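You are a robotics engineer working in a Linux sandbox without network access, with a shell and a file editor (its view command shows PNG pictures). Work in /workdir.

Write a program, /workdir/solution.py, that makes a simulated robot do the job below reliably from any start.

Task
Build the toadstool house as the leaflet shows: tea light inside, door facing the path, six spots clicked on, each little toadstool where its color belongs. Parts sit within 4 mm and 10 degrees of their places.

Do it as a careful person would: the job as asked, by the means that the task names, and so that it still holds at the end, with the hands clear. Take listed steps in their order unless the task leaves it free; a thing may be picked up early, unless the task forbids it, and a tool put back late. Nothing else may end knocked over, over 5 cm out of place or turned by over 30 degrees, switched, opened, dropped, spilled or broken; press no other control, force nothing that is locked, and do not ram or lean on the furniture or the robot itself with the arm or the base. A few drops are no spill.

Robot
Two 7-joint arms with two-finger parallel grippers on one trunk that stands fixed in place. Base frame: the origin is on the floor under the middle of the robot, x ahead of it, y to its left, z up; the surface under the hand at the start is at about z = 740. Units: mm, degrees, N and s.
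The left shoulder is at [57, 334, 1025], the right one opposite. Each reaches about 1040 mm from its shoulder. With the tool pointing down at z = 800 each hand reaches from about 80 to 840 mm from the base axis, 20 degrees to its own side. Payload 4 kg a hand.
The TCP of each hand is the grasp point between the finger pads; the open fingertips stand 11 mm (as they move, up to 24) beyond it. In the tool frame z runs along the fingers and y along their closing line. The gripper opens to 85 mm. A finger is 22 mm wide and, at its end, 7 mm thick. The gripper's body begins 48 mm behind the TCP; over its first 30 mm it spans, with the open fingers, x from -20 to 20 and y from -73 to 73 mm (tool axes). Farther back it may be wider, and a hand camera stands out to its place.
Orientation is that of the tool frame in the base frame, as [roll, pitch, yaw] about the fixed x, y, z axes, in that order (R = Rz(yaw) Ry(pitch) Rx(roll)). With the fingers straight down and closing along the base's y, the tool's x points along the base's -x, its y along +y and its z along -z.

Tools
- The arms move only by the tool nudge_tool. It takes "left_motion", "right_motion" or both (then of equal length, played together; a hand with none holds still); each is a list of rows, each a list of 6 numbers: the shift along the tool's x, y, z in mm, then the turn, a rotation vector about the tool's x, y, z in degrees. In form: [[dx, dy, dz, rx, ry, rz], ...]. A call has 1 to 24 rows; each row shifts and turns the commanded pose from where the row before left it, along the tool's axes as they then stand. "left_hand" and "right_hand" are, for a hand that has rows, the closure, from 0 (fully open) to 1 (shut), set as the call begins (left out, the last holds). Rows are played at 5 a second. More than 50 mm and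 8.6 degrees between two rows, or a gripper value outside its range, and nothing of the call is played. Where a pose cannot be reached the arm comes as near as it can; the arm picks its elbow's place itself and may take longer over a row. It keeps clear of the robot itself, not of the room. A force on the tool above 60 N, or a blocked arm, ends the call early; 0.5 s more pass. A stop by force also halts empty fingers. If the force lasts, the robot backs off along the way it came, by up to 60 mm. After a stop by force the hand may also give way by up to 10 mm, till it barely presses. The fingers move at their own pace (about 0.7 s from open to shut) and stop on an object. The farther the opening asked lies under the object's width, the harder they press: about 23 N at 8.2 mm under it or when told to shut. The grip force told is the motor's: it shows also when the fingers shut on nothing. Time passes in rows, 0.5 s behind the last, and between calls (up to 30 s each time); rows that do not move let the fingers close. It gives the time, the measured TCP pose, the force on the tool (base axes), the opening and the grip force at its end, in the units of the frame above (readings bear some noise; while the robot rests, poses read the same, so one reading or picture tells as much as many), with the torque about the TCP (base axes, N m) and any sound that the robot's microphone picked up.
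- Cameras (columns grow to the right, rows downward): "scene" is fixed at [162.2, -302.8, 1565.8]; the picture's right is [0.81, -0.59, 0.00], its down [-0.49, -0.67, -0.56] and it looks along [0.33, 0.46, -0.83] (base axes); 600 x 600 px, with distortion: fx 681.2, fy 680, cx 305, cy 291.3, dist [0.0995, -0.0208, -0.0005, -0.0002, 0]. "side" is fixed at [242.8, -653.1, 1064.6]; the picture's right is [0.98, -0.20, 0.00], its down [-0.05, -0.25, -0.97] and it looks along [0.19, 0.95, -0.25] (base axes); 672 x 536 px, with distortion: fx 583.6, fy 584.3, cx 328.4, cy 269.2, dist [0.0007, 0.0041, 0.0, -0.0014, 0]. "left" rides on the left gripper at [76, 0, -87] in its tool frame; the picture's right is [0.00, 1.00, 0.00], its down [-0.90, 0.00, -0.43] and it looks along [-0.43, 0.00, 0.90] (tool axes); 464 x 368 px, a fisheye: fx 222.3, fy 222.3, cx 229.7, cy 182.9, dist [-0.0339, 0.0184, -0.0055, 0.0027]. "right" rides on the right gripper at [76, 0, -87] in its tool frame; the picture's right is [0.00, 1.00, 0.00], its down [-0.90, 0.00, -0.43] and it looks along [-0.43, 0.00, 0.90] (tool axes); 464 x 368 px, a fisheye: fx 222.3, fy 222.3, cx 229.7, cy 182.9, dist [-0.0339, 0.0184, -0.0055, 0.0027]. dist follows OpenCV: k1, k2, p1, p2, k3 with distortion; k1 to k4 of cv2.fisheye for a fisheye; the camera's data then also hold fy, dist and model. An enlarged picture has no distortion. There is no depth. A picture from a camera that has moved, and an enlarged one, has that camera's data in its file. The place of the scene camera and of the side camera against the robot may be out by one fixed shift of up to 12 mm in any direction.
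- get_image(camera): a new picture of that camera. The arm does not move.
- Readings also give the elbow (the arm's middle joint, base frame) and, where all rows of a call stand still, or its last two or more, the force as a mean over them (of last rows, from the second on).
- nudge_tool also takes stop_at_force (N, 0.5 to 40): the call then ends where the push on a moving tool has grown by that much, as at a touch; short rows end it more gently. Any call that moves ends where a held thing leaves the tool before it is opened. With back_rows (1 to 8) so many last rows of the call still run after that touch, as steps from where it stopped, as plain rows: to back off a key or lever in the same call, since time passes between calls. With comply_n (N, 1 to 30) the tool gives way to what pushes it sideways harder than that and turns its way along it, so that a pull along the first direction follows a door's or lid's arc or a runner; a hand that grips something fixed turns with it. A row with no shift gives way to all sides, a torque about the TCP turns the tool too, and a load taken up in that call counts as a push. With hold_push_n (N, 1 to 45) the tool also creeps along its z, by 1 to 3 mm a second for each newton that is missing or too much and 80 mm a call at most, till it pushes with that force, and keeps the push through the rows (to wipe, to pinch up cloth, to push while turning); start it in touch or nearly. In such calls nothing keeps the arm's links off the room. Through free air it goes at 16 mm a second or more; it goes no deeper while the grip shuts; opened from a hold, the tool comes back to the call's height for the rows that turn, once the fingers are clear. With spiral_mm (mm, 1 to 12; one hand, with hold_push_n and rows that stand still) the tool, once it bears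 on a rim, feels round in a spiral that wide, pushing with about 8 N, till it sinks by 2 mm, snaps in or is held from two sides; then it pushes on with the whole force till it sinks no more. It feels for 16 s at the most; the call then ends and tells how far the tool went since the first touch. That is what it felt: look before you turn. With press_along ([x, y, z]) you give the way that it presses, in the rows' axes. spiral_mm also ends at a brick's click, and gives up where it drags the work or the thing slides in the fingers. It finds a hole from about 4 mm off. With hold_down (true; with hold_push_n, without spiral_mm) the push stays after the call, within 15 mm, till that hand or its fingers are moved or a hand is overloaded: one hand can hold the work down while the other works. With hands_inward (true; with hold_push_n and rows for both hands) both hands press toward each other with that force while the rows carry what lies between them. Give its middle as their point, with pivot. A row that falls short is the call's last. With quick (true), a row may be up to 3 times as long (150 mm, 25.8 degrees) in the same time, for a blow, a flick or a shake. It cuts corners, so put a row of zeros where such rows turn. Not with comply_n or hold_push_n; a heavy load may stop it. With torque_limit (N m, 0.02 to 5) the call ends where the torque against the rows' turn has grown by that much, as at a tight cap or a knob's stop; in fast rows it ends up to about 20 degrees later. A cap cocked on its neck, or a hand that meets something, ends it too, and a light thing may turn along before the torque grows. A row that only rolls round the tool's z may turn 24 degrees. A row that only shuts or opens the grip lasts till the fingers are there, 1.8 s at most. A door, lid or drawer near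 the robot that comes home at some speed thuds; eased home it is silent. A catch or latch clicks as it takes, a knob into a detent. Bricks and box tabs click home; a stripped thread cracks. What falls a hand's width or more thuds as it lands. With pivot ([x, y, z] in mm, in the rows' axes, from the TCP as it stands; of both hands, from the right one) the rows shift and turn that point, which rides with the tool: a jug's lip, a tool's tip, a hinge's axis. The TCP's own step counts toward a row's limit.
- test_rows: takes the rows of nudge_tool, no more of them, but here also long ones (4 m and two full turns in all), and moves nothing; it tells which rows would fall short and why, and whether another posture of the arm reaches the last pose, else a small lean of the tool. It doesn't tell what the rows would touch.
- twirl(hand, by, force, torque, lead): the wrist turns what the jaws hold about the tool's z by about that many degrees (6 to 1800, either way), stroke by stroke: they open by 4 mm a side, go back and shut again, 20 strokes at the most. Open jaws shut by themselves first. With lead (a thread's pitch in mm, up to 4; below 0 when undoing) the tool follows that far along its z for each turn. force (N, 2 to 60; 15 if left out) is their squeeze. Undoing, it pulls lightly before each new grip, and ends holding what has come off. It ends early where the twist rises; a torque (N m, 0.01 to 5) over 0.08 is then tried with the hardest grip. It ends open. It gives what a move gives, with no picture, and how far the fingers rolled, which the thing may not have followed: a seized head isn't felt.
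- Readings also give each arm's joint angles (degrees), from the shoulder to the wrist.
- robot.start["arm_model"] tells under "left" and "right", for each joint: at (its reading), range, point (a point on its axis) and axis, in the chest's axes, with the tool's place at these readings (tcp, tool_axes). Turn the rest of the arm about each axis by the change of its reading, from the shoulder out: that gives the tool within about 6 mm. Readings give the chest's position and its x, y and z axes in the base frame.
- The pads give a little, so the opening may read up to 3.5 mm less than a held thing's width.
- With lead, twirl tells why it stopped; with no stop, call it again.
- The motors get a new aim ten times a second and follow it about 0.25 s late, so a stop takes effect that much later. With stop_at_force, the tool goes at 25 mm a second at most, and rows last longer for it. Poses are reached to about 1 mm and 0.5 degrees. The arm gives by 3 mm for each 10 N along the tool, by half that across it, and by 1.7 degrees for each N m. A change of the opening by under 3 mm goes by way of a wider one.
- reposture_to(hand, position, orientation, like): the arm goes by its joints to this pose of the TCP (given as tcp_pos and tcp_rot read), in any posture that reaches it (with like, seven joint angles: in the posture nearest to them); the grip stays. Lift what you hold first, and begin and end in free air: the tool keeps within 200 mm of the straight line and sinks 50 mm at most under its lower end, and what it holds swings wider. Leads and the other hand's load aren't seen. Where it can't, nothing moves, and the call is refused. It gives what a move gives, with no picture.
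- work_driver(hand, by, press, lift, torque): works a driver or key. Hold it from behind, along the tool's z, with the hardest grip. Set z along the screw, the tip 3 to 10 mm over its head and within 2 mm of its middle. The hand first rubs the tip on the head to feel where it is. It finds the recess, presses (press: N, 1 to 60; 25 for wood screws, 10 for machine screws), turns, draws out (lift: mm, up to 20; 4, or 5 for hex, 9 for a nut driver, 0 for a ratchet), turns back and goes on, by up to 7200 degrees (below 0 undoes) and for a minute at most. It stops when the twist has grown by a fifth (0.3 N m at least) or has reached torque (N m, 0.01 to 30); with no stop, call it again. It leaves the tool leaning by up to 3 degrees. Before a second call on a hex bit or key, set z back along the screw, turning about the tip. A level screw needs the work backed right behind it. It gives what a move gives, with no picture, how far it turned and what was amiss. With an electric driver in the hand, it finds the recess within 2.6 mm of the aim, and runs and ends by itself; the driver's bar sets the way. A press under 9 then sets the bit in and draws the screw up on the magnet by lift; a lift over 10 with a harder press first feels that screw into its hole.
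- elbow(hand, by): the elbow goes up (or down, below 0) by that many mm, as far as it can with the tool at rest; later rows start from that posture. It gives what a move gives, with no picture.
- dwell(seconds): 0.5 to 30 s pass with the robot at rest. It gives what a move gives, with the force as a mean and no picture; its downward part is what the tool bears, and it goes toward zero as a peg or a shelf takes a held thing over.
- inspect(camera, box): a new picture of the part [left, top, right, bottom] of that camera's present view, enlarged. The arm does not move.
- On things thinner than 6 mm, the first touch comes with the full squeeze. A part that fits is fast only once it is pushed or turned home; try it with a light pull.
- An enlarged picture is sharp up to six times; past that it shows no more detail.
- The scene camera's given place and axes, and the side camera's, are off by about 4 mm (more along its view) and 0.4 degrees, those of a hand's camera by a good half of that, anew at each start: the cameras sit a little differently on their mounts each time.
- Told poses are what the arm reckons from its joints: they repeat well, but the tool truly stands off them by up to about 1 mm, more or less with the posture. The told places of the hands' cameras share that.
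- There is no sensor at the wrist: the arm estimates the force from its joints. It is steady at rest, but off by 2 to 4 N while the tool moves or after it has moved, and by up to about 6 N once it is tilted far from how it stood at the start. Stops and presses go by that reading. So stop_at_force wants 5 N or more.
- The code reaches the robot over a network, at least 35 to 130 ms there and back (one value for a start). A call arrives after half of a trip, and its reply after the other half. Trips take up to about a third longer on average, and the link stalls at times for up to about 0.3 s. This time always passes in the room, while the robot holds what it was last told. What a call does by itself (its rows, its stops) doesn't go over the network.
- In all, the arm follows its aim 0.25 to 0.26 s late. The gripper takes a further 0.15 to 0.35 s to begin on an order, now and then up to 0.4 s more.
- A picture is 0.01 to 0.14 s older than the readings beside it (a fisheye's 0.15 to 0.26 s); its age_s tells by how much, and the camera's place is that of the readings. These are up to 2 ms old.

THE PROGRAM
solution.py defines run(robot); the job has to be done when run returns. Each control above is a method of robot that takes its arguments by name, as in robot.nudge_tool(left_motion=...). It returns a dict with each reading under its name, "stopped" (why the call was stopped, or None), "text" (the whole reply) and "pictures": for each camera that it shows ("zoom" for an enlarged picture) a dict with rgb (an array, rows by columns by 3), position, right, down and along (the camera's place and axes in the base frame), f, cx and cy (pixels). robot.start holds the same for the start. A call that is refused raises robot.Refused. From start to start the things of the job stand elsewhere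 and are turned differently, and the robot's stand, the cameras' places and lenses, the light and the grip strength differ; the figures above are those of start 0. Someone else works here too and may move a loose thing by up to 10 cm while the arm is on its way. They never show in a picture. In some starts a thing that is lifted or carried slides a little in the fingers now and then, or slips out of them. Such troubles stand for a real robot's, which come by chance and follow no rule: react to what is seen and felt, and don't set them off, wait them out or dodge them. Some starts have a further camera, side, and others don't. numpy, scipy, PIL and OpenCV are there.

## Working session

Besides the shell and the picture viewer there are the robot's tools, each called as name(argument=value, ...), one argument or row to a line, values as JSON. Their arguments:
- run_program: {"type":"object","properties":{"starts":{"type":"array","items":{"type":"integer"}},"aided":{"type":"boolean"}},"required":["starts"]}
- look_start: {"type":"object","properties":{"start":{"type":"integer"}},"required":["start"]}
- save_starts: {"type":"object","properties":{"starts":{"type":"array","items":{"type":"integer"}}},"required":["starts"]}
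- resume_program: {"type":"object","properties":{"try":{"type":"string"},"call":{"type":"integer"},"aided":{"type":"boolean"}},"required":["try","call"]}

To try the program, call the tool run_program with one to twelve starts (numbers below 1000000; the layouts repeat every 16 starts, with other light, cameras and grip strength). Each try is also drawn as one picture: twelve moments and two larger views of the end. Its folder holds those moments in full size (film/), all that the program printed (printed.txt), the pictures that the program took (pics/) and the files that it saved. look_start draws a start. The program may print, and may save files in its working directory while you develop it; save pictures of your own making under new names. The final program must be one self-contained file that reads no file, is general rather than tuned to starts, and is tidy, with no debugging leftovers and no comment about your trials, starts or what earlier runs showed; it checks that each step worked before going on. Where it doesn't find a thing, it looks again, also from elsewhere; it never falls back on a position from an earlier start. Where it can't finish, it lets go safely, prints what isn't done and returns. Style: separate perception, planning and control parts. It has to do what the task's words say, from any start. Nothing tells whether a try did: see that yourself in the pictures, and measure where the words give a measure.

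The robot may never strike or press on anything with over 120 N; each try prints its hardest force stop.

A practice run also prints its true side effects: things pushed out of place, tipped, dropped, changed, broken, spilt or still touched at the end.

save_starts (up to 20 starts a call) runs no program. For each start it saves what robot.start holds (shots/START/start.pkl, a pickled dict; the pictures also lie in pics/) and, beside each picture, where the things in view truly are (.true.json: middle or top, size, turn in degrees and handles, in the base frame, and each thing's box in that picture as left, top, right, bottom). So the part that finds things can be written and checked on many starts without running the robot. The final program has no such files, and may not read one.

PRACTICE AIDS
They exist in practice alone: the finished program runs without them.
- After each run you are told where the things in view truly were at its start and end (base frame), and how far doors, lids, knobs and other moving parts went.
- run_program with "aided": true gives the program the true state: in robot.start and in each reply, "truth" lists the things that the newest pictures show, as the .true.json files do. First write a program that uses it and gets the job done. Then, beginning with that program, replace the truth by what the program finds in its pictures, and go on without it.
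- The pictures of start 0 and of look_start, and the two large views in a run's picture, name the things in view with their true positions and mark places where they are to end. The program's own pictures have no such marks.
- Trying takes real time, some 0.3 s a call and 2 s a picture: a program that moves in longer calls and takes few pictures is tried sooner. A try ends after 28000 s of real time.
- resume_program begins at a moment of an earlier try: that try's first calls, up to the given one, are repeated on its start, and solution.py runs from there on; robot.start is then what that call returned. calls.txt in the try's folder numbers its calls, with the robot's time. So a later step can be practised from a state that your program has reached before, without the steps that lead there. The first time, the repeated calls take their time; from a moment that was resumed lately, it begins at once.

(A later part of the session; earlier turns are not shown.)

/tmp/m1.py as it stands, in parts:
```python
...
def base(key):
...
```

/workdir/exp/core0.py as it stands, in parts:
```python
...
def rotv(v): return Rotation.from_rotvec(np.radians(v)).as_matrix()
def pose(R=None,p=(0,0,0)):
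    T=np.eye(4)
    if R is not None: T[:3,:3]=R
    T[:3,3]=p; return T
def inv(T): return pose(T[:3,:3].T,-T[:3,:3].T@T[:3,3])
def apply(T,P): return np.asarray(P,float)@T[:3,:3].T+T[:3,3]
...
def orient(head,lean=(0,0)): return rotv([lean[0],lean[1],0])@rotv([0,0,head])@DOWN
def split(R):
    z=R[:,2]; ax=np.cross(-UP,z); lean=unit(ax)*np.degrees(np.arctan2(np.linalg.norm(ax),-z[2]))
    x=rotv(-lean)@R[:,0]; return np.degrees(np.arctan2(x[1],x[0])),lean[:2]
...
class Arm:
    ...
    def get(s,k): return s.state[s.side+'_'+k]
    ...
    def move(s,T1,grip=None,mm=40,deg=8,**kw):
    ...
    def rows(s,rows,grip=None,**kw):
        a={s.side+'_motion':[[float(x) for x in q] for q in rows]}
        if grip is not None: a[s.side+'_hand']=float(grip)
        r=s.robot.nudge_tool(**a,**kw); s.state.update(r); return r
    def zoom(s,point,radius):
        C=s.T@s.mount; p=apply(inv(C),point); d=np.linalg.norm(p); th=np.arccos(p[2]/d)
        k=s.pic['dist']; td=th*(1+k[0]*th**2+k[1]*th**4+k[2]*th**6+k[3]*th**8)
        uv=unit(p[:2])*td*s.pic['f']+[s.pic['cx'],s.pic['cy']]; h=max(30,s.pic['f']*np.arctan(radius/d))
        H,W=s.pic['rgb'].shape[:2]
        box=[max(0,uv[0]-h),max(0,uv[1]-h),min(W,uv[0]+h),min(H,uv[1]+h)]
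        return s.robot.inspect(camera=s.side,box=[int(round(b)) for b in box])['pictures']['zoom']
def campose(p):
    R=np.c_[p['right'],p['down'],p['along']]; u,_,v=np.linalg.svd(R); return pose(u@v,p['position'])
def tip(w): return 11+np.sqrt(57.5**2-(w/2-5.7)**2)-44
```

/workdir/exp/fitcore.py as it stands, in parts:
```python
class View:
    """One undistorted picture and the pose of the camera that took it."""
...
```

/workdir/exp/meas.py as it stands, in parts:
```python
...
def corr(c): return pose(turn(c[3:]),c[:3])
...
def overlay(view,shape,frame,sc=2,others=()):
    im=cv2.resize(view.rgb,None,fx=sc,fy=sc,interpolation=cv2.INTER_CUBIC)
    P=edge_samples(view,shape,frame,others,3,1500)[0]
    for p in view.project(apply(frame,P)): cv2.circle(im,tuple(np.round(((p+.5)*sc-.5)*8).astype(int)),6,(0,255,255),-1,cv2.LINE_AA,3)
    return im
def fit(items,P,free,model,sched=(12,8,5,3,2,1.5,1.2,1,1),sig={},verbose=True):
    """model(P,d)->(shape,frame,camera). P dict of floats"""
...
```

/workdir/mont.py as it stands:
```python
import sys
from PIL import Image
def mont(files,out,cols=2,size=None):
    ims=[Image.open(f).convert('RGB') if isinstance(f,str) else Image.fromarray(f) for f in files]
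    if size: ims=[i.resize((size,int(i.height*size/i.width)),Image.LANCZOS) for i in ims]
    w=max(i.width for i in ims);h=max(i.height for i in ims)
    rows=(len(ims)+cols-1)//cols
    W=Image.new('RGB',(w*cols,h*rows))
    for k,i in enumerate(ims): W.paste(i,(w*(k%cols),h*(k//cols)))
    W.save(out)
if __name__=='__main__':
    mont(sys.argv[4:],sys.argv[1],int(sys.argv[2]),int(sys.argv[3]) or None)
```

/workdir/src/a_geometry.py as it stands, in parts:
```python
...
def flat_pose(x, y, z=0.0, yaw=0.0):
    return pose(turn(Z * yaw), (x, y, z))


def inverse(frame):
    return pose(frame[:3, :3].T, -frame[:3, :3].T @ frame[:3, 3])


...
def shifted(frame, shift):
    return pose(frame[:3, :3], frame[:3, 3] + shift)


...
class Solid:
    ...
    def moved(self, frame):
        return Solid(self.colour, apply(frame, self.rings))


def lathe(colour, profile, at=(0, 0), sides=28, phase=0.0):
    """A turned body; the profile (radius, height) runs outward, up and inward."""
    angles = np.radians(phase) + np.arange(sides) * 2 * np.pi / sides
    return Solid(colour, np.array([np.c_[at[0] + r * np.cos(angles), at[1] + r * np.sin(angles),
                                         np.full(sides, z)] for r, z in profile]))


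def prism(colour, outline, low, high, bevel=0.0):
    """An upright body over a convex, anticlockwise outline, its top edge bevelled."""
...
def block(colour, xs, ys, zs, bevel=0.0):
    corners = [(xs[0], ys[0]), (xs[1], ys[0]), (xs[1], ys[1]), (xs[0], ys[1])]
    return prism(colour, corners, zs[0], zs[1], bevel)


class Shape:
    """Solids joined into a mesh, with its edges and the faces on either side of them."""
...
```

View /tmp/a.png

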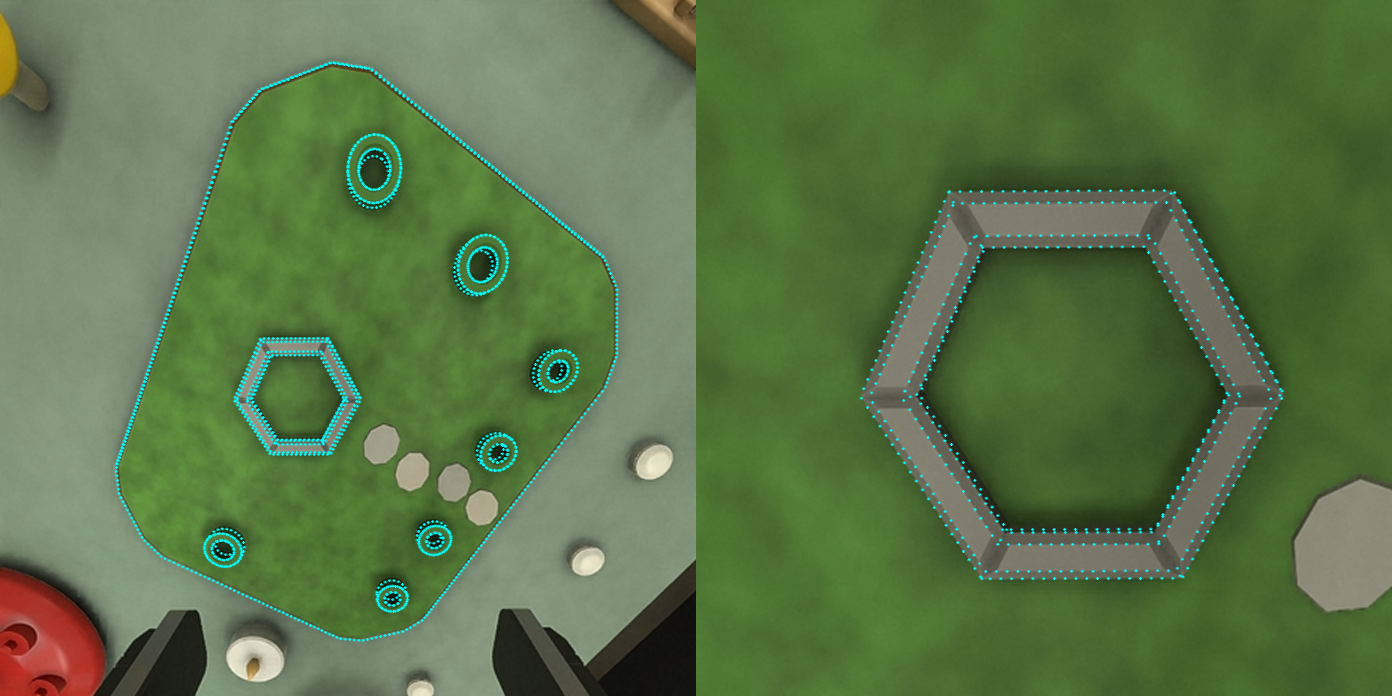

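```bash
cd /workdir; cat > exp/collect2.py <<'EOF'
import pickle
def run(robot):
    st=dict(robot.start); L=Arm(robot,'left',st); R=Arm(robot,'right',st); data=[]
    def shot(A,name,p,rad):
        z=A.zoom(p,rad); data.append(dict(name=name,side=A.side,pic=z,T=A.T,width=A.get('width'),q=A.get('joint angles'),mount=A.mount))
    def fixed(cam,name,p,rad):
        P=robot.start['pictures'][cam]; q=apply(inv(campose(P)),p); uv=P['f']*q[:2]/q[2]+[P['cx'],P['cy']]; h=max(45,P['f']*rad/q[2])
        z=robot.inspect(camera=cam,box=[int(max(0,uv[0]-h)),int(max(0,uv[1]-h)),int(uv[0]+h),int(uv[1]+h)])['pictures']['zoom']; data.append(dict(name=name,side=cam,pic=z))
    def view(A,p,head,dist,ang,tilt=0):
        Rm=orient(head)@rotv([0,tilt,0]); cam=A.mount[:3,3]
        d=np.array([-np.sin(np.radians(ang)),0,np.cos(np.radians(ang))])*dist
        T=pose(Rm,np.array(p)-Rm@(cam+d)); r=A.move(T)
        print(A.side,head,np.round(T[:3,3]),'q',A.get('joint angles'),r['stopped'],'REACH' if 'out of reach' in r['text'] else '')
        st.update(robot.dwell(seconds=0.5))
    R.move(pose(orient(100),[350,-450,1150]))
    L.move(pose(orient(-90),[500,250,950]))
    low=lambda A,p,h,d=230:view(A,p,h,d,22,-35)
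    for name,p,rad,h in (('hex',[510,150,755],38,-90),('sockO',[510,242,757],16,-90),('sockF',[410,222,757],16,-90),('tea',[461,310,758],28,-130),('spot',[316,147,746],14,90),('roof',[606,385,770],70,-160),('wall',[354,361,771],52,-20)):
        L.move(pose(L.T[:3,:3],L.T[:3,3]*[1,1,0]+[0,0,900]))
        view(L,p,h,260,22,-35); shot(L,name,p,rad)
        if name=='roof': shot(L,name,[606,385,785],36)
    L.move(pose(orient(-90),[450,400,950]))
    for name,p,rad in (('chimney',[358,-165,761],28),('orange',[353,-66,763],30),('window',[303,41,757],26),('door',[441,-52,776],36),('fence2',[519,-161,772],42),('purple',[621,7,758],26),('yellow',[656,100,760],28),('spot2',[287,-106,746],20),('roof',[606,385,770],70),('wall',[354,361,771],52)):
        fixed('side',name,p,rad)
    fixed('side','gripL',L.T[:3,3]+[0,0,100],140)
    def show(name,p,w,ztip,open_w,head=-90):
        T=pose(orient(head),[p[0],p[1],ztip+tip(w)])
        L.move(pose(T[:3,:3],T[:3,3]+[0,0,70]),grip=1-open_w/85.7); r=L.move(T,stop_at_force=8); print(name,r['stopped'],L.T[:3,3])
        r=L.rows([[0]*6]*6,1.0); print(L.get('width'),L.get('grip_force'),L.get('force'))
        shot(L,'held_'+name,L.T[:3,3]-[0,0,20],50)
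        L.move(pose(T[:3,:3],T[:3,3]+[0,0,120])); st.update(robot.dwell(seconds=1)); print('lifted',L.get('width'),L.get('mean force'))
        shot(L,'held_'+name,L.T[:3,3]-[0,0,20],50)
        for t in (0,20,45):
            L.move(pose(orient(head,(-t,0)),[430,-50,1080])); fixed('side','under_'+name,apply(L.T,[0,0,35]),80 if name in('roof','wall') else 30)
        L.move(pose(T[:3,:3],T[:3,3]+[0,0,120])); L.move(pose(T[:3,:3],T[:3,3]+[0,0,8])); r=L.move(pose(T[:3,:3],T[:3,3]-[0,0,3]),stop_at_force=6); print('down',r['stopped'],L.T[:3,3],L.get('force'))
        L.rows([[0]*6]*4,1-open_w/85.7); L.move(pose(T[:3,:3],T[:3,3]+[0,0,100]))
    show('roof',[606,385],26,786,32,-90+9-30+30)
    show('spot',[316,147],19,742,30)
    show('window',[303,41],12,758,22,139-180)
    pickle.dump(data,open('collect.pkl','wb'))
EOF
cat exp/core0.py exp/collect2.py > solution.py
```

```text
(no output)
```

run_program(
  starts=[0],
)

```text
start 0: the program ran to its end; ended at 122 s after 99 calls; force stops 0; side effects: none; picture: runs/005_start0/film.png
truly, at the start (base frame, mm): garden base middle [480.0, 150.0, 751.0], turned -90.0 degrees; battery tea light middle [461.0, 310.0, 758.0], turned -100.0 degrees; house wall middle [354.0, 361.0, 771.0], turned -166.0 degrees; door panel middle [441.0, -52.0, 776.0], turned -86.0 degrees; window panel middle [651.0, -41.0, 757.0], turned -60.0 degrees; window panel middle [303.0, 41.0, 757.0], turned 139.0 degrees; toadstool roof middle [606.0, 385.0, 768.0], turned 9.0 degrees; chimney middle [358.0, -165.0, 761.0], turned 1.0 degrees; little toadstool middle [353.0, -66.0, 763.0], turned 25.0 degrees; little toadstool middle [656.0, 100.0, 760.0], turned 149.0 degrees; little toadstool middle [621.0,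 7.0, 758.0], turned 101.0 degrees; picket fence middle [513.0, -73.0, 772.0], turned -86.0 degrees; picket fence middle [519.0, -161.0, 772.0], turned -86.0 degrees; roof spot middle [293.0, -63.0, 746.0], turned 32.0 degrees; roof spot middle [316.0, 147.0, 746.0], turned -88.0 degrees; roof spot middle [287.0, -106.0, 746.0], turned -59.0 degrees
truly, at the end (base frame, mm): garden base middle [480.0, 150.0, 751.0], turned -90.0 degrees; battery tea light middle [461.0, 310.0, 758.0], turned -100.0 degrees; house wall middle [354.0, 361.0, 771.0], turned -166.0 degrees; door panel middle [441.0, -52.0, 776.0], turned -86.0 degrees; window panel middle [651.0, -41.0, 757.0], turned -60.0 degrees; window panel middle [303.0, 41.0, 757.0], turned 139.0 degrees; toadstool roof middle [605.0, 385.0, 768.0], turned 9.0 degrees; chimney middle [358.0, -165.0, 761.0], turned 1.0 degrees; little toadstool middle [353.0, -66.0, 763.0], turned 25.0 degrees; little toadstool middle [656.0, 100.0, 760.0], turned 149.0 degrees; little toadstool middle [621.0, 7.0, 758.0], turned 101.0 degrees; picket fence middle [513.0, -73.0, 772.0], turned -86.0 degrees; picket fence middle [519.0, -161.0, 772.0], turned -86.0 degrees; roof spot middle [293.0, -63.0, 746.0], turned 32.0 degrees; roof spot middle [316.0, 147.0, 746.0], turned -83.0 degrees; roof spot middle [287.0, -106.0, 746.0], turned -59.0 degrees
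left -90 [511.  44. 869.] q [37.1, 60.5, -22.4, 53.7, 39.6, 98.9, 31.2] None 
left -90 [511. 136. 871.] q [27.7, 52.2, -23.5, 72.8, 41.3, 88.8, 30.1] None 
left -90 [411. 116. 871.] q [33.6, 46.2, -25.3, 87.6, 36.9, 84.5, 18.2] None 
left -130 [394. 228. 872.] q [23.7, 29.6, -31.4, 126.2, 61.5, 59.0, 29.1] None 
left 90 [315. 253. 860.] q [-35.8, 25.2, -17.7, 136.3, -42.0, 40.3, -33.7] None 
left -160 [507. 348. 884.] q [53.7, 30.4, 61.8, 135.0, 70.4, -13.9, 82.2] None 
left -20 [454. 326. 885.] q [17.3, 46.8, 19.9, 78.6, -2.5, 89.5, 22.0] None 
roof None [606.1 385.  810.3]
26.0 23.0 [-0.4, 1.2, 0.9]
lifted 26.0 [-1.3, -0.66, -0.91]
down stopped in row 1 (left hand): the force on the tool changed by as much as was asked; the commanded pose now lies on the row's line, as far along as the tool got [605.6 384.6 810.3] [0.1, 2.1, 1.9]
spot None [315.8 146.7 766.8]
18.8 23.3 [-0.3, 0.8, 0.4]
lifted 18.8 [-1.62, 0.67, 1.71]
down stopped in row 1 (left hand): the force on the tool changed by as much as was asked; the commanded pose now lies on the row's line, as far along as the tool got [316.3 146.8 766.3] [-0.1, 0.5, 1.2]
window None [303.   41.  782.5]
12.0 23.1 [-0.3, -1.4, 1.3]
lifted 12.0 [-2.82, 1.09, 1.27]
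down stopped in row 1 (left hand): the force on the tool changed by as much as was asked; the commanded pose now lies on the row's line, as far along as the tool got [303.   40.4 782.3] [-1.2, -0.1, 1.9]
```

```bash
cd /workdir; d=$(ls -d runs/* | tail -1); echo $d; python3 -c "
import pickle
from mont import mont
D=pickle.load(open('$d/collect.pkl','rb'))
print([(i,d['name']) for i,d in enumerate(D)])
g=lambda n:[D[i]['pic']['rgb'] for i in n]
mont(g([0,1,2,3,4,5,6,7]+[18]),'/tmp/a.png',3,464)
mont(g([8,9,10,11,12,13,14,15,16]),'/tmp/b.png',3,464)
mont(g([20,21,23,25,26,28,30,31,33]),'/tmp/c.png',3,464)
"
```

```text
runs/005_start0
[(0, 'hex'), (1, 'sockO'), (2, 'sockF'), (3, 'tea'), (4, 'spot'), (5, 'roof'), (6, 'roof'), (7, 'wall'), (8, 'chimney'), (9, 'orange'), (10, 'window'), (11, 'door'), (12, 'fence2'), (13, 'purple'), (14, 'yellow'), (15, 'spot2'), (16, 'roof'), (17, 'wall'), (18, 'gripL'), (19, 'held_roof'), (20, 'held_roof'), (21, 'under_roof'), (22, 'under_roof'), (23, 'under_roof'), (24, 'held_spot'), (25, 'held_spot'), (26, 'under_spot'), (27, 'under_spot'), (28, 'under_spot'), (29, 'held_window'), (30, 'held_window'), (31, 'under_window'), (32, 'under_window'), (33, 'under_window')]
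```

View /tmp/a.png

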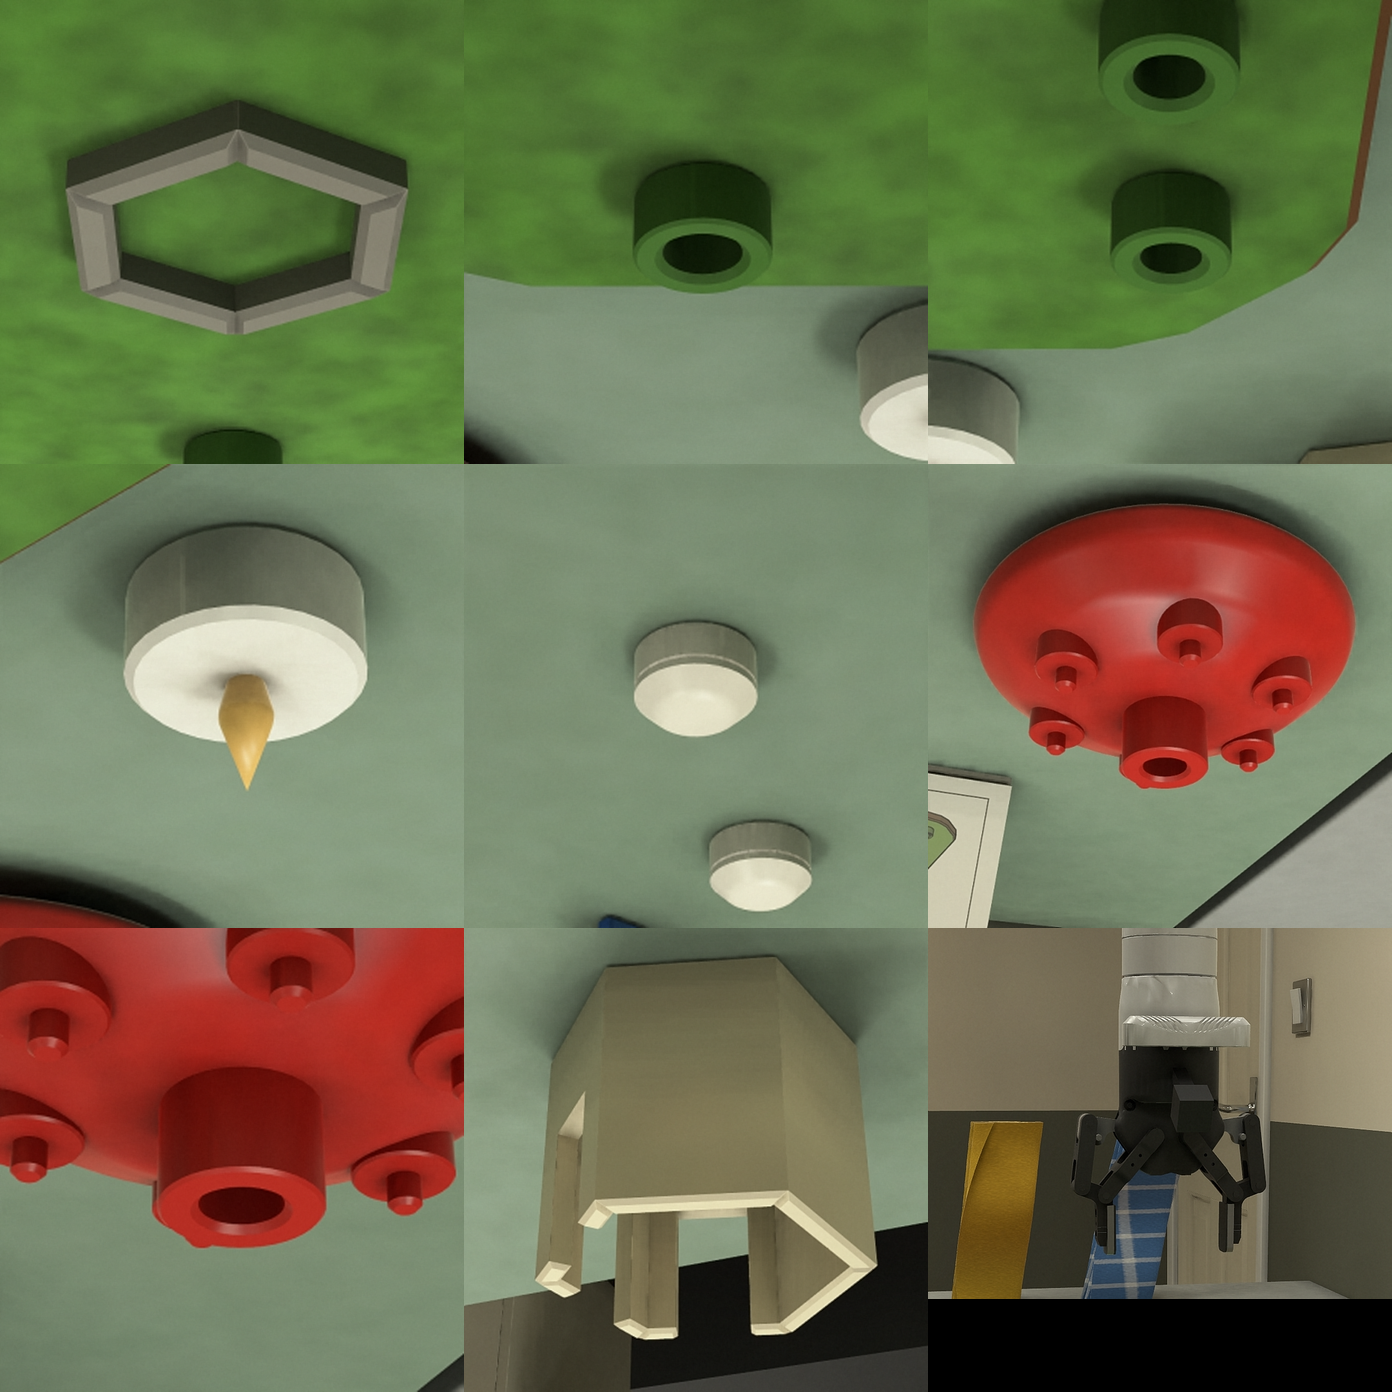

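View /tmp/b.png

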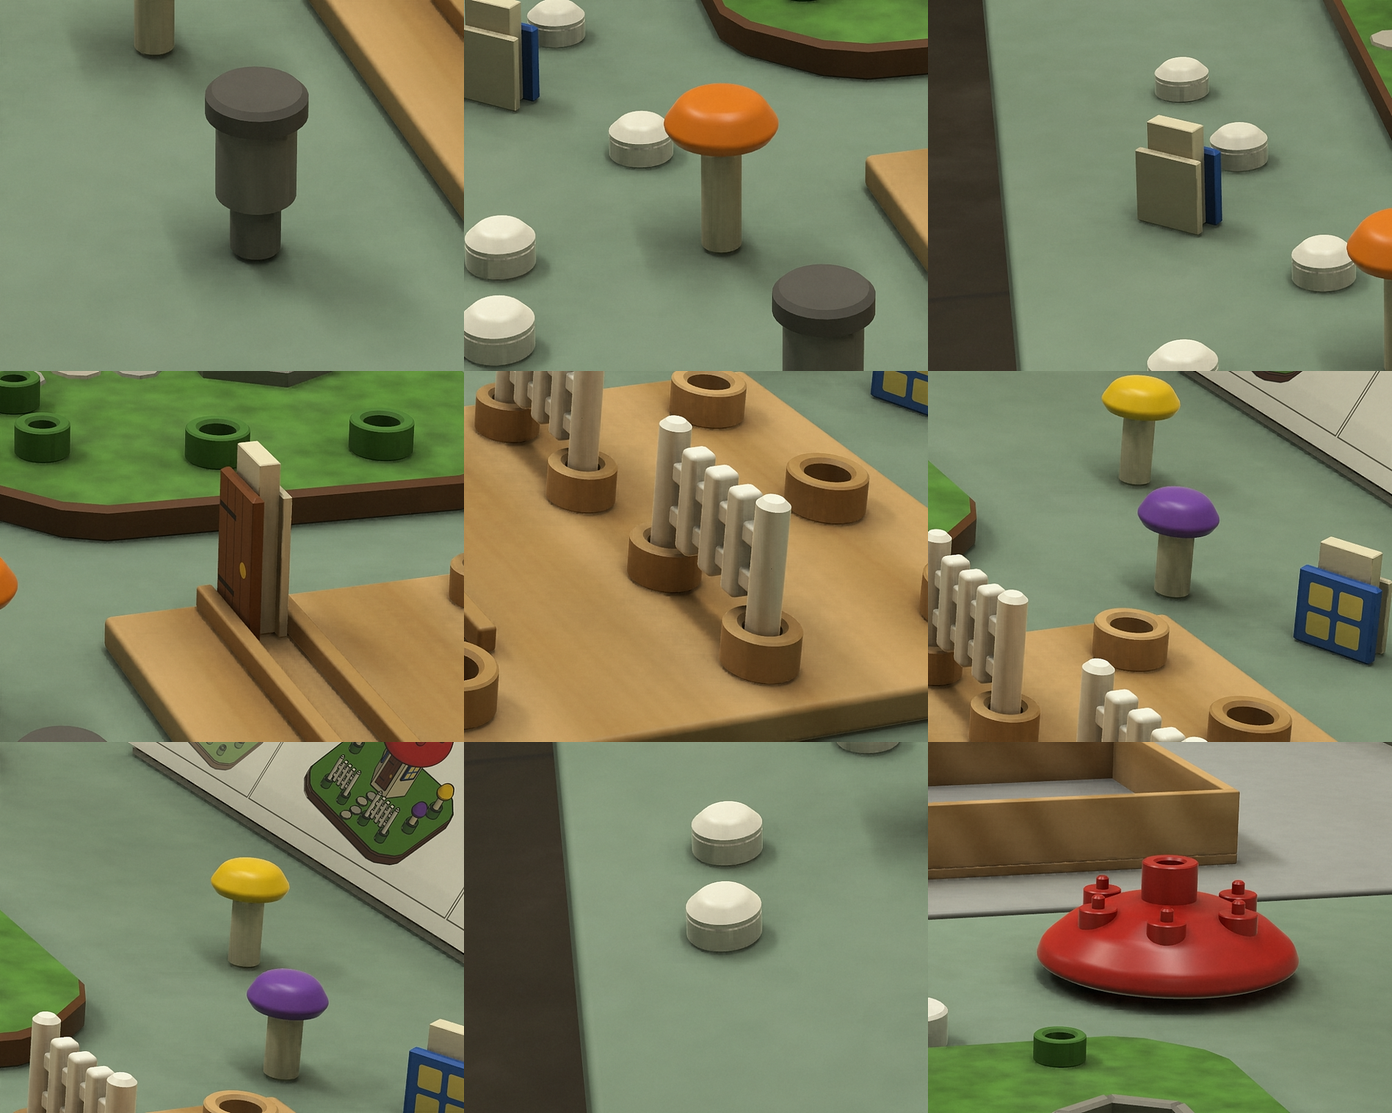

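View /tmp/c.png

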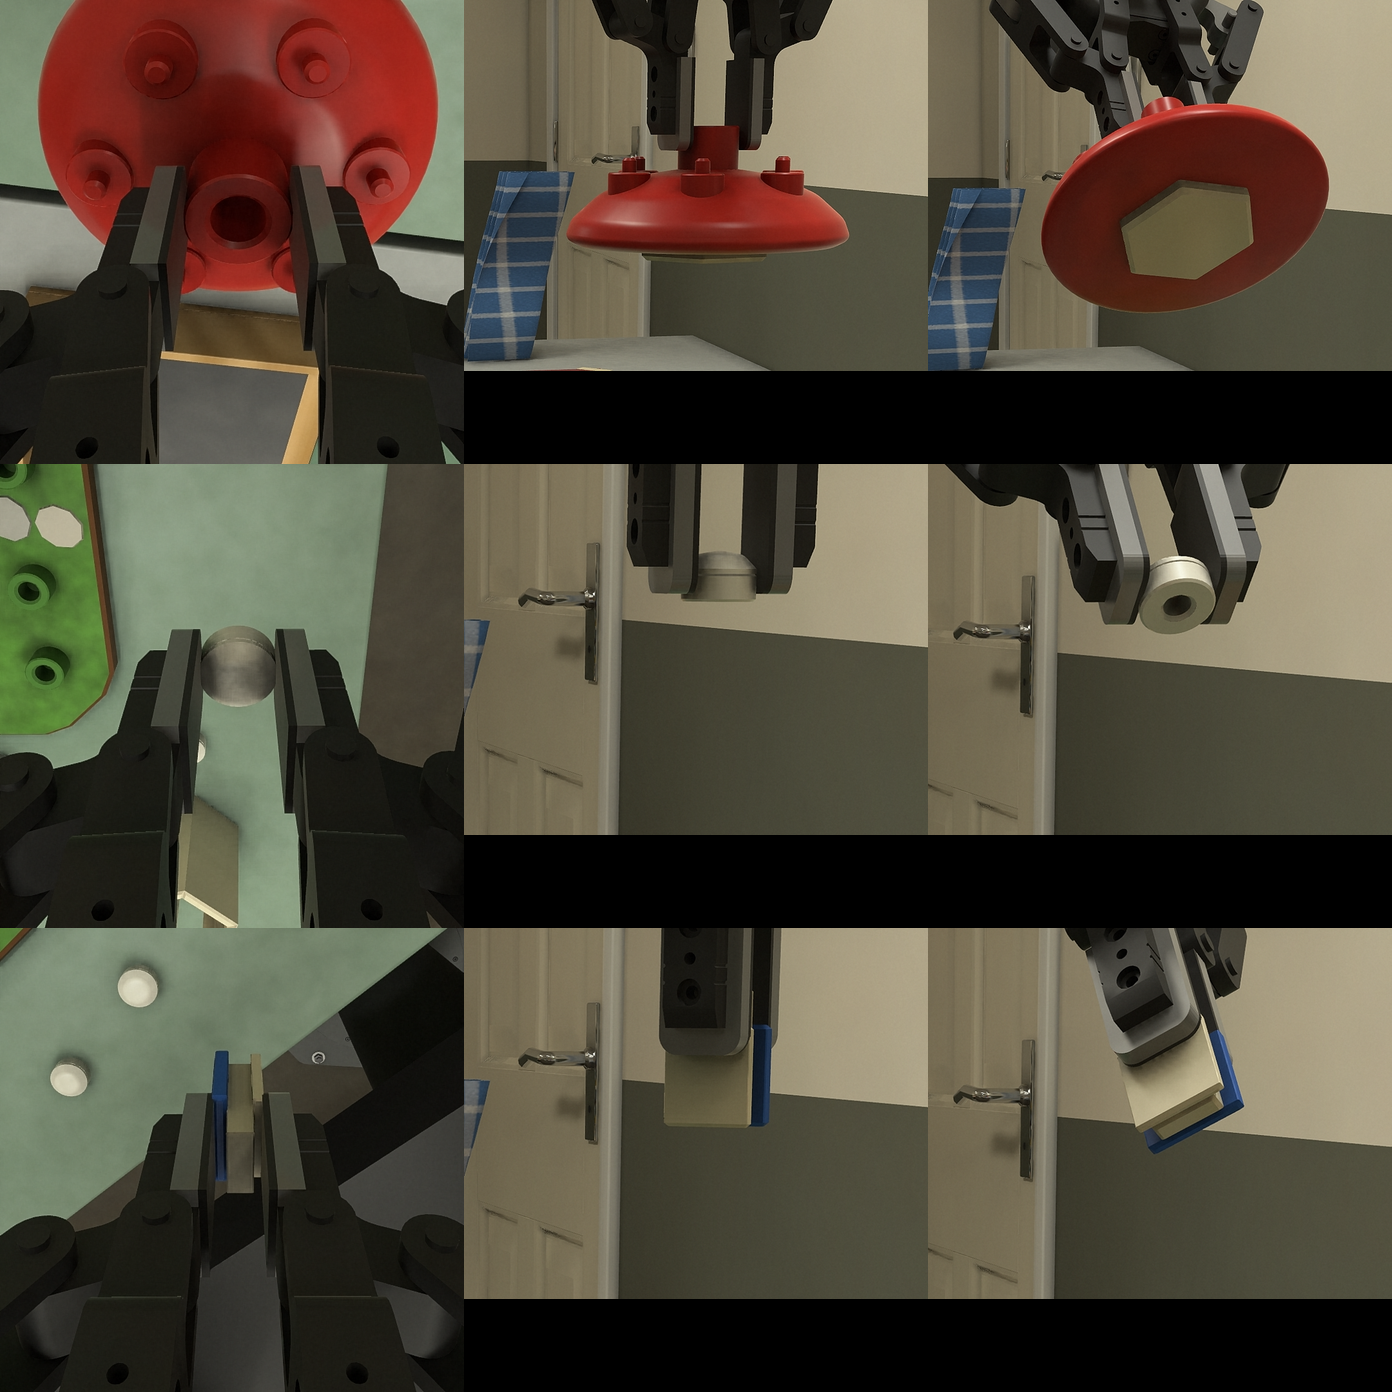

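```bash
cd /workdir
cat > exp/m2.py <<'EOF'
exec(open('/workdir/exp/meas.py').read())
from functools import lru_cache
D2=pickle.load(open('/workdir/runs/005_start0/collect.pkl','rb'))
ALL=D+D2
for i,d in enumerate(ALL): d['i']=i
exec(open('/tmp/m1.py').read().split("P=dict(G")[0].split("\n",1)[1])
K=1/np.cos(np.pi/6)
def tea(P): return [lathe('w',[(0,0),(P['r'],0),(P['r'],P['h']-P['b']),(P['r']-P['b'],P['h']),(0,P['h'])]),lathe('f',[(P['r0'],P['h']),(P['r1'],P['h1']),(0,P['H'])],sides=16)]
def spot(P): return [lathe('w',[(0,0),(P['r'],0),(P['r'],P['h']),(P['r1'],P['h1']),(0,P['H'])])]
def chim(P): return [lathe('c',[(0,0),(P['r0'],0),(P['r0'],P['h0']),(P['r1'],P['h0']),(P['r1'],P['h1']),(P['r2'],P['h1']),(P['r2'],P['H']-P['b']),(P['r2']-P['b'],P['H']),(0,P['H'])])]
def toad(P): return [lathe('s',[(0,0),(P['r0'],0),(P['r0'],P['h0'])]),lathe('c',[(0,P['h0']),(P['r1'],P['h0']),(P['R'],P['hR']),(P['r2'],P['h2']),(0,P['H'])])]
def panel(P): return [block('f',(-P['wf'],P['wf']),(-6,-6+P['tf']),(0,P['hf'])),block('c',(-P['wc'],P['wc']),(P['c0'],P['c1']),(P['z0'],P['H'])),block('b',(-P['wb'],P['wb']),(6-P['tb'],6),(0,P['hb']))]
def wall(P):
    S=[];a,b,w=P['ao'],P['ai'],P['w']
    for k in range(6):
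        F=flat_pose(0,0,0,60*k); t=np.tan(np.pi/6)
        if k in (0,1,5):
            S+=[prism('w',[(-a*t,-a),(-w,-a),(-w,-b),(-b*t,-b)],0,P['H'],P['b']).moved(F),prism('w',[(w,-a),(a*t,-a),(b*t,-b),(w,-b)],0,P['H'],P['b']).moved(F),block('w',(-w,w),(-a,-b),(0,P['sd' if k==0 else 'sw'])).moved(F)]
        else: S.append(prism('w',[(-a*t,-a),(a*t,-a),(b*t,-b),(-b*t,-b)],0,P['H'],P['b']).moved(F))
    return S
def fence(P):
    S=[lathe('w',[(0,0),(P['r'],0),(P['r'],P['H']-P['b']),(P['r']-P['b'],P['H']),(0,P['H'])],(x*P['d'],0),16) for x in(-1,1)]
    S+=[block('w',(x*P['dp']-P['wp'],x*P['dp']+P['wp']),(-P['tp'],P['tp']),(P['p0'],P['p1'])) for x in(-1,0,1)]
    S+=[block('w',(-19,19),(-P['tr'],P['tr']),(P[z]-P['hr'],P[z]+P['hr'])) for z in('z1','z2')]
    return S
def roof(P):
    S=[lathe('r',[(0,P['u']),(P['r0'],P['u']),(P['R'],P['hR']),(P['r1'],P['h1']),(P['r2'],P['h2']),(13,P['h3']),(0,P['h3'])],sides=40),
       lathe('r',[(P['rb'],P['h3']),(P['rb'],P['H']),(P['ri']+P['ch'],P['H']),(P['ri'],P['H']-P['ch']),(P['ri'],42),(0,42)]),
       lathe('b',[(0,0),(P['pl']*K,0),(P['pl']*K,P['u'])],sides=6,phase=P['ph'])]
    for k in range(6):
        at=P['d']*np.array([np.cos(k*np.pi/3),np.sin(k*np.pi/3)])
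        S+=[lathe('r',[(P['rp'],20),(P['rp'],P['hp']),(0,P['hp'])],at,20),lathe('r',[(P['rs'],P['hp']),(P['rs'],P['hs']-P['bs']),(P['rs']-P['bs'],P['hs']),(0,P['hs'])],at,12)]
    return S
def rack(P):
    S=[block('w',(-P['a'],P['a']),(-P['b'],P['b']),(0,10))]
    ring=lambda at,ro,ri:lathe('w',[(ro,10),(ro,P['H']),(ri+1.2,P['H']),(ri,P['H']-1.2),(ri,10),(0,10)],at,20)
    S+=[ring((x*P['f1'] if abs(x)==1 else x/2*P['f2'],P['fy']),P['fro'],P['fri']) for x in(-2,-1,1,2)]+[ring((x*P['tx'],P['ty']),P['tro'],P['tri']) for x in(-1,0,1)]+[ring((P['cx'],P['cy']),P['cro'],P['cri'])]
    S+=[block('w',(P['g0'],P['g1']),(P[y]-P['gw'],P[y]+P['gw']),(10,P['gh'])) for y in('ga','gb')]
    return S
M={'tea':(tea,dict(r=19,h=18,b=1.5,r0=2.5,r1=4,h1=25,H=36),(461,310,740,0)),
 'spot':(spot,dict(r=9.5,h=8,r1=6,h1=11,H=12),(316,147,740,0)),
 'chimney':(chim,dict(r0=6,h0=13,r1=10,h1=36,r2=12,b=1.5,H=42),(358,-165,740,0)),
 'orange':(toad,dict(r0=5.5,h0=33,r1=11,R=15.5,hR=37,r2=10,h2=43.5,H=46),(353,-66,740,0)),
 'yellow':(toad,dict(r0=5.5,h0=27,r1=10,R=13.5,hR=31,r2=9,h2=37.5,H=40),(656,100,740,0)),
 'purple':(toad,dict(r0=5.5,h0=23,r1=9,R=12.5,hR=27,r2=8,h2=33.5,H=36),(621,7,740,0)),
 'window':(panel,dict(wf=12.5,tf=3,hf=24,wc=9,c0=-3,c1=3.5,z0=0,H=33,wb=11.5,tb=2.5,hb=24),(303,41,740,139)),
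 'door':(panel,dict(wf=12.5,tf=3,hf=43,wc=9,c0=-3,c1=3.5,z0=0,H=52,wb=11.5,tb=2.5,hb=43),(441,-52,750,-86)),
 'wall':(wall,dict(ao=32.5,ai=27.5,w=9.7,H=62,b=1.5,sd=10,sw=29),(354,361,740,-166)),
 'fence':(fence,dict(r=4,H=44,b=1.5,d=22,dp=11,wp=2.7,tp=2.7,p0=14,p1=41,tr=1.7,hr=2,z1=20,z2=33),(513,-73,750,-86)),
 'roof':(roof,dict(u=6,r0=57,R=61,hR=11,r1=54,h1=22,r2=32,h2=35,h3=39,rb=13,H=56,ri=6.7,ch=1.5,pl=27,ph=0,d=39,rp=9,hp=36,rs=2.7,hs=43,bs=1),(606,385,740,9)),
 'rack':(rack,dict(a=85,b=100,H=21,f1=22,f2=66,fy=5,fro=9,fri=4.7,tx=62,ty=72,tro=10.5,tri=6.2,cx=65,cy=-72,cro=11.5,cri=7,g0=-83,g1=44,ga=-72,gb=-54,gw=2,gh=16),(511,-117,740,-86))}
cal=[s+str(i) for s in 'lrs' for i in range(6)]
def camera(P,d):
    s=d['side'][0]; return shifted(campose(d['pic'])@corr([P[s+str(i)] for i in range(6)]),[P.get('_%s%d'%(a,d['i']),0) for a in 'xyz'])
@lru_cache(300)
def shape(name,key): return Shape(M[name][0](dict(key)))
def setup(name,C,items):
    f,G,p=M[name]; P=dict(G,x=p[0],y=p[1],z=p[2],yaw=p[3],**{k:C[k] for k in cal})
    pv=['_%s%d'%(a,d['i']) for d in items for a in 'xyz']
    for k in pv: P[k]=0
    def model(P,d): return shape(name,tuple((k,P[k]) for k in G)),flat_pose(P['x'],P['y'],P['z'],P['yaw']),camera(P,d)
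    return P,G,pv,model
EOF
cat > /tmp/m3.py <<'EOF'
exec(open('/workdir/exp/m2.py').read())
P=pickle.load(open('/tmp/baseP.pkl','rb'))
P={k:v for k,v in P.items() if k[0]!='_'}
P.update(h=12,top=22.5,ftop=22.5,ch=1.2,cho=.8,ht=20,l2=0,r2=4)
for k in cal: P.setdefault(k,0)
items=[d for d in ALL if d['name'] in('base','hex','sockO','sockF')]
for d in items:
    if d['i']<len(D) and d['name']=='hex': d['i']-=1
pv=sorted({'_%s%d'%(a,d['i']) for d in items for a in 'xyz'})
for k in pv: P[k]=0
def model(P,d): return base(tuple((k,P[k]) for k in G)),flat_pose(P['x'],P['y'],P['z'],P['yaw']),camera(P,d)
sig={k:(2 if int(k[1])<3 else .25) for k in cal}; sig.update({k:.3 for k in pv}); sig.update(ch=.2,cho=.2)
hc=cal[:12]
fit(items,P,['x','y','yaw','z']+hc+pv,model,(6,4,3),sig)
fit(items,P,['x','y','yaw','z','h','ht','hs']+hc+pv,model,(4,3,2),sig)
fit(items,P,['x','y','yaw','z']+[k for k in G if k not in('top',)]+hc+pv,model,(2,1.5,1,1),sig)
pickle.dump(P,open('/tmp/baseP2.pkl','wb'))
ims=[]
for d in items[-3:]:
    s,f,c=model(P,d); ims.append(overlay(View(d['pic'],c),s,f,1))
mont(ims,'/tmp/a.png',3)
EOF
time python3 /tmp/m3.py
```

```text
rms 1.03 inl 0.58 x=479.65 y=150.06 yaw=-90.19 z=740.27 l0=0.66 l1=0.40 l2=-1.54 l3=-0.10 l4=-0.22 l5=0.37 r0=-0.30 r1=1.40 r2=3.35 r3=-0.35 r4=0.07 r5=0.26
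rms 0.68 inl 0.73 x=479.68 y=150.05 yaw=-90.20 z=740.76 h=12.98 ht=19.33 hs=10.68 l0=0.48 l1=0.89 l2=-2.95 l3=-0.08 l4=-0.19 l5=0.40 r0=-0.25 r1=2.44 r2=2.03 r3=-0.25 r4=0.06 r5=0.25
rms 0.35 inl 0.85 x=479.63 y=150.03 yaw=-90.19 z=740.65 dw=0.19 c1=59.88 c2x=114.36 c2y=73.93 c3x=93.93 c3y=94.35 c4=79.84 h=12.74 hs=10.84 bv=2.03 ox=-92.17 oy=30.00 yx=92.05 yy=42.21 px=88.05 py=-13.85 ro=10.59 ri=6.00 ch=0.61 cho=0.35 f1=28.01 f2=72.13 fy=-70.05 fro=9.17 fri=4.45 ftop=22.47 ho=26.87 hi=19.77 ht=19.72 hc=1.51 hy=30.04 l0=0.42 l1=1.15 l2=-2.89 l3=-0.03 l4=-0.18 l5=0.39 r0=-0.31 r1=2.80 r2=2.07 r3=-0.18 r4=0.07 r5=0.26
real	0m8.209s
user	0m14.171s
sys	0m0.571s
```

View /tmp/a.png

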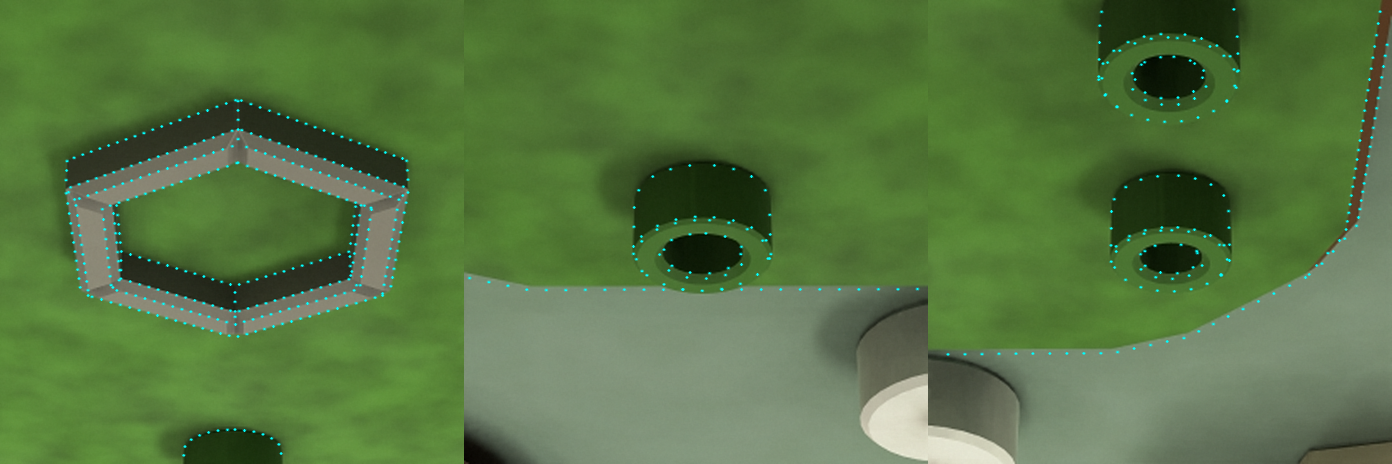

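```bash
cd /workdir; cat >> exp/m2.py <<'EOF'
def tip(w): return 11+np.sqrt(57.5**2-(w/2-5.7)**2)-44
@lru_cache(500)
def pads(key,w):
    P=dict(key); t=tip(w)+P['dt']; r=P['rr']; hw=P['hw']; a=np.radians([0,30,60,90])
    right=np.c_[hw-r+r*np.cos(a),t-r+r*np.sin(a)]
    o=np.vstack([[[hw,t-P['L']]],right,right[::-1]*[-1,1],[[-hw,t-P['L']]]])
    F=pose(np.array([[1,0,0],[0,0,-1],[0,1,0.]])); y=w/2+P['dy']
    S=[prism('p',o,y,y+P['t1']).moved(F),prism('p',o,y+P['t1'],y+P['t2']).moved(F)]
    return Shape(S+[s.moved(flat_pose(0,0,0,180)) for s in S])
GP=dict(dt=0,rr=4,hw=11,L=37.5,dy=0,t1=1.2,t2=7.4)
EOF
cat > /tmp/m3.py <<'EOF'
exec(open('/workdir/exp/m2.py').read())
P=pickle.load(open('/tmp/baseP2.pkl','rb'))
P={k:v for k,v in P.items() if k[0]!='_'}
P.update(h=13,hs=11,top=23,ftop=23,ch=1.5,cho=1,ht=20,z=740.3,**GP)
items=[d for d in ALL if d['name'] in('base','hex','sockO','sockF')]
for d in items:
    if d['i']<len(D) and d['name']=='hex': d['i']-=1
pv=sorted({'_%s%d'%(a,d['i']) for d in items for a in 'xyz'})
for k in pv: P[k]=0
pit=[d for d in ALL if d['name']=='pads']
def model(P,d):
    if d['name']=='pads': return pads(tuple((k,P[k]) for k in GP),d['width']),campose(d['pic'])@inverse(d['mount']),camera(P,d)
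    return base(tuple((k,P[k]) for k in G)),flat_pose(P['x'],P['y'],P['z'],P['yaw']),camera(P,d)
sig={k:(2 if int(k[1])<3 else .25) for k in cal}; sig.update({k:.3 for k in pv}); sig.update(ch=.2,cho=.2)
hc=cal[:12]
Q=dict(P); fit(pit,Q,[k for k in hc if int(k[1])<3],model,(12,8,6,4,3),sig); fit(pit,Q,hc+['rr','t1','t2','dy','L'],model,(3,2,1.5,1),sig)
ims=[]
for d in (pit[0],pit[2],pit[11-1]):
    s,f,c=model(Q,d); ims.append(overlay(View(d['pic'],c),s,f,1))
P=Q
fit(items+pit,P,['x','y','yaw','z']+hc+pv,model,(4,3,2),sig)
fit(items+pit,P,['x','y','yaw','z']+[k for k in G if k not in('top','ftop','ch','cho')]+list(GP)+hc+pv,model,(2,1.5,1,1),sig)
print(np.array([[P['_%s%d'%(a,i)] for a in 'xyz'] for i in sorted({d['i'] for d in items})]).T)
pickle.dump(P,open('/tmp/baseP3.pkl','wb'))
for d in items[-3:]:
    s,f,c=model(P,d); ims.append(overlay(View(d['pic'],c),s,f,1))
mont(ims,'/tmp/a.png',3)
EOF
time python3 /tmp/m3.py
```

```text
rms 1.56 inl 0.32 l0=0.05 l1=0.47 l2=-2.54 r0=0.08 r1=2.06 r2=2.19
rms 0.50 inl 0.41 l0=-0.08 l1=0.66 l2=-1.43 l3=-0.11 l4=-0.19 l5=0.23 r0=0.01 r1=2.23 r2=3.36 r3=-0.26 r4=0.11 r5=0.10 rr=4.94 t1=1.45 t2=7.39 dy=-0.35 L=37.37
rms 0.85 inl 0.55 x=479.63 y=150.09 yaw=-90.06 z=739.52 l0=-0.29 l1=1.00 l2=-1.29 l3=0.04 l4=-0.09 l5=0.33 r0=-0.02 r1=2.48 r2=3.58 r3=-0.16 r4=0.13 r5=-0.00
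rms 0.42 inl 0.66 x=479.59 y=150.11 yaw=-90.00 z=739.85 dw=0.14 c1=59.98 c2x=114.42 c2y=73.86 c3x=93.95 c3y=94.30 c4=79.90 h=12.61 hs=9.89 bv=2.20 ox=-91.94 oy=30.08 yx=91.90 yy=42.14 px=87.86 py=-13.84 ro=10.70 ri=5.99 f1=28.00 f2=71.99 fy=-69.87 fro=9.30 fri=4.33 ho=26.78 hi=19.70 ht=19.52 hc=1.50 hy=29.97 dt=0.26 rr=5.01 hw=10.89 L=37.46 dy=-0.46 t1=1.54 t2=7.40 l0=-0.36 l1=1.11 l2=-1.01 l3=0.09 l4=-0.04 l5=0.30 r0=0.01 r1=2.69 r2=3.98 r3=-0.07 r4=0.10 r5=-0.02
[[ 0.28 -0.02  0.07  0.28  0.39  0.27 -0.38 -0.07 -0.08 -0.45 -0.21 -0.04 -0.03]
 [-0.44 -0.62 -0.3  -0.72 -0.47 -0.58  1.06  0.53  0.86  1.02 -0.17  0.02 -0.19]
 [ 0.25 -0.04  0.04 -0.18 -0.03  0.1   0.29  0.12 -0.17 -0.17  0.03  0.03 -0.25]]
real	0m7.942s
user	0m11.821s
sys	0m0.507s
```

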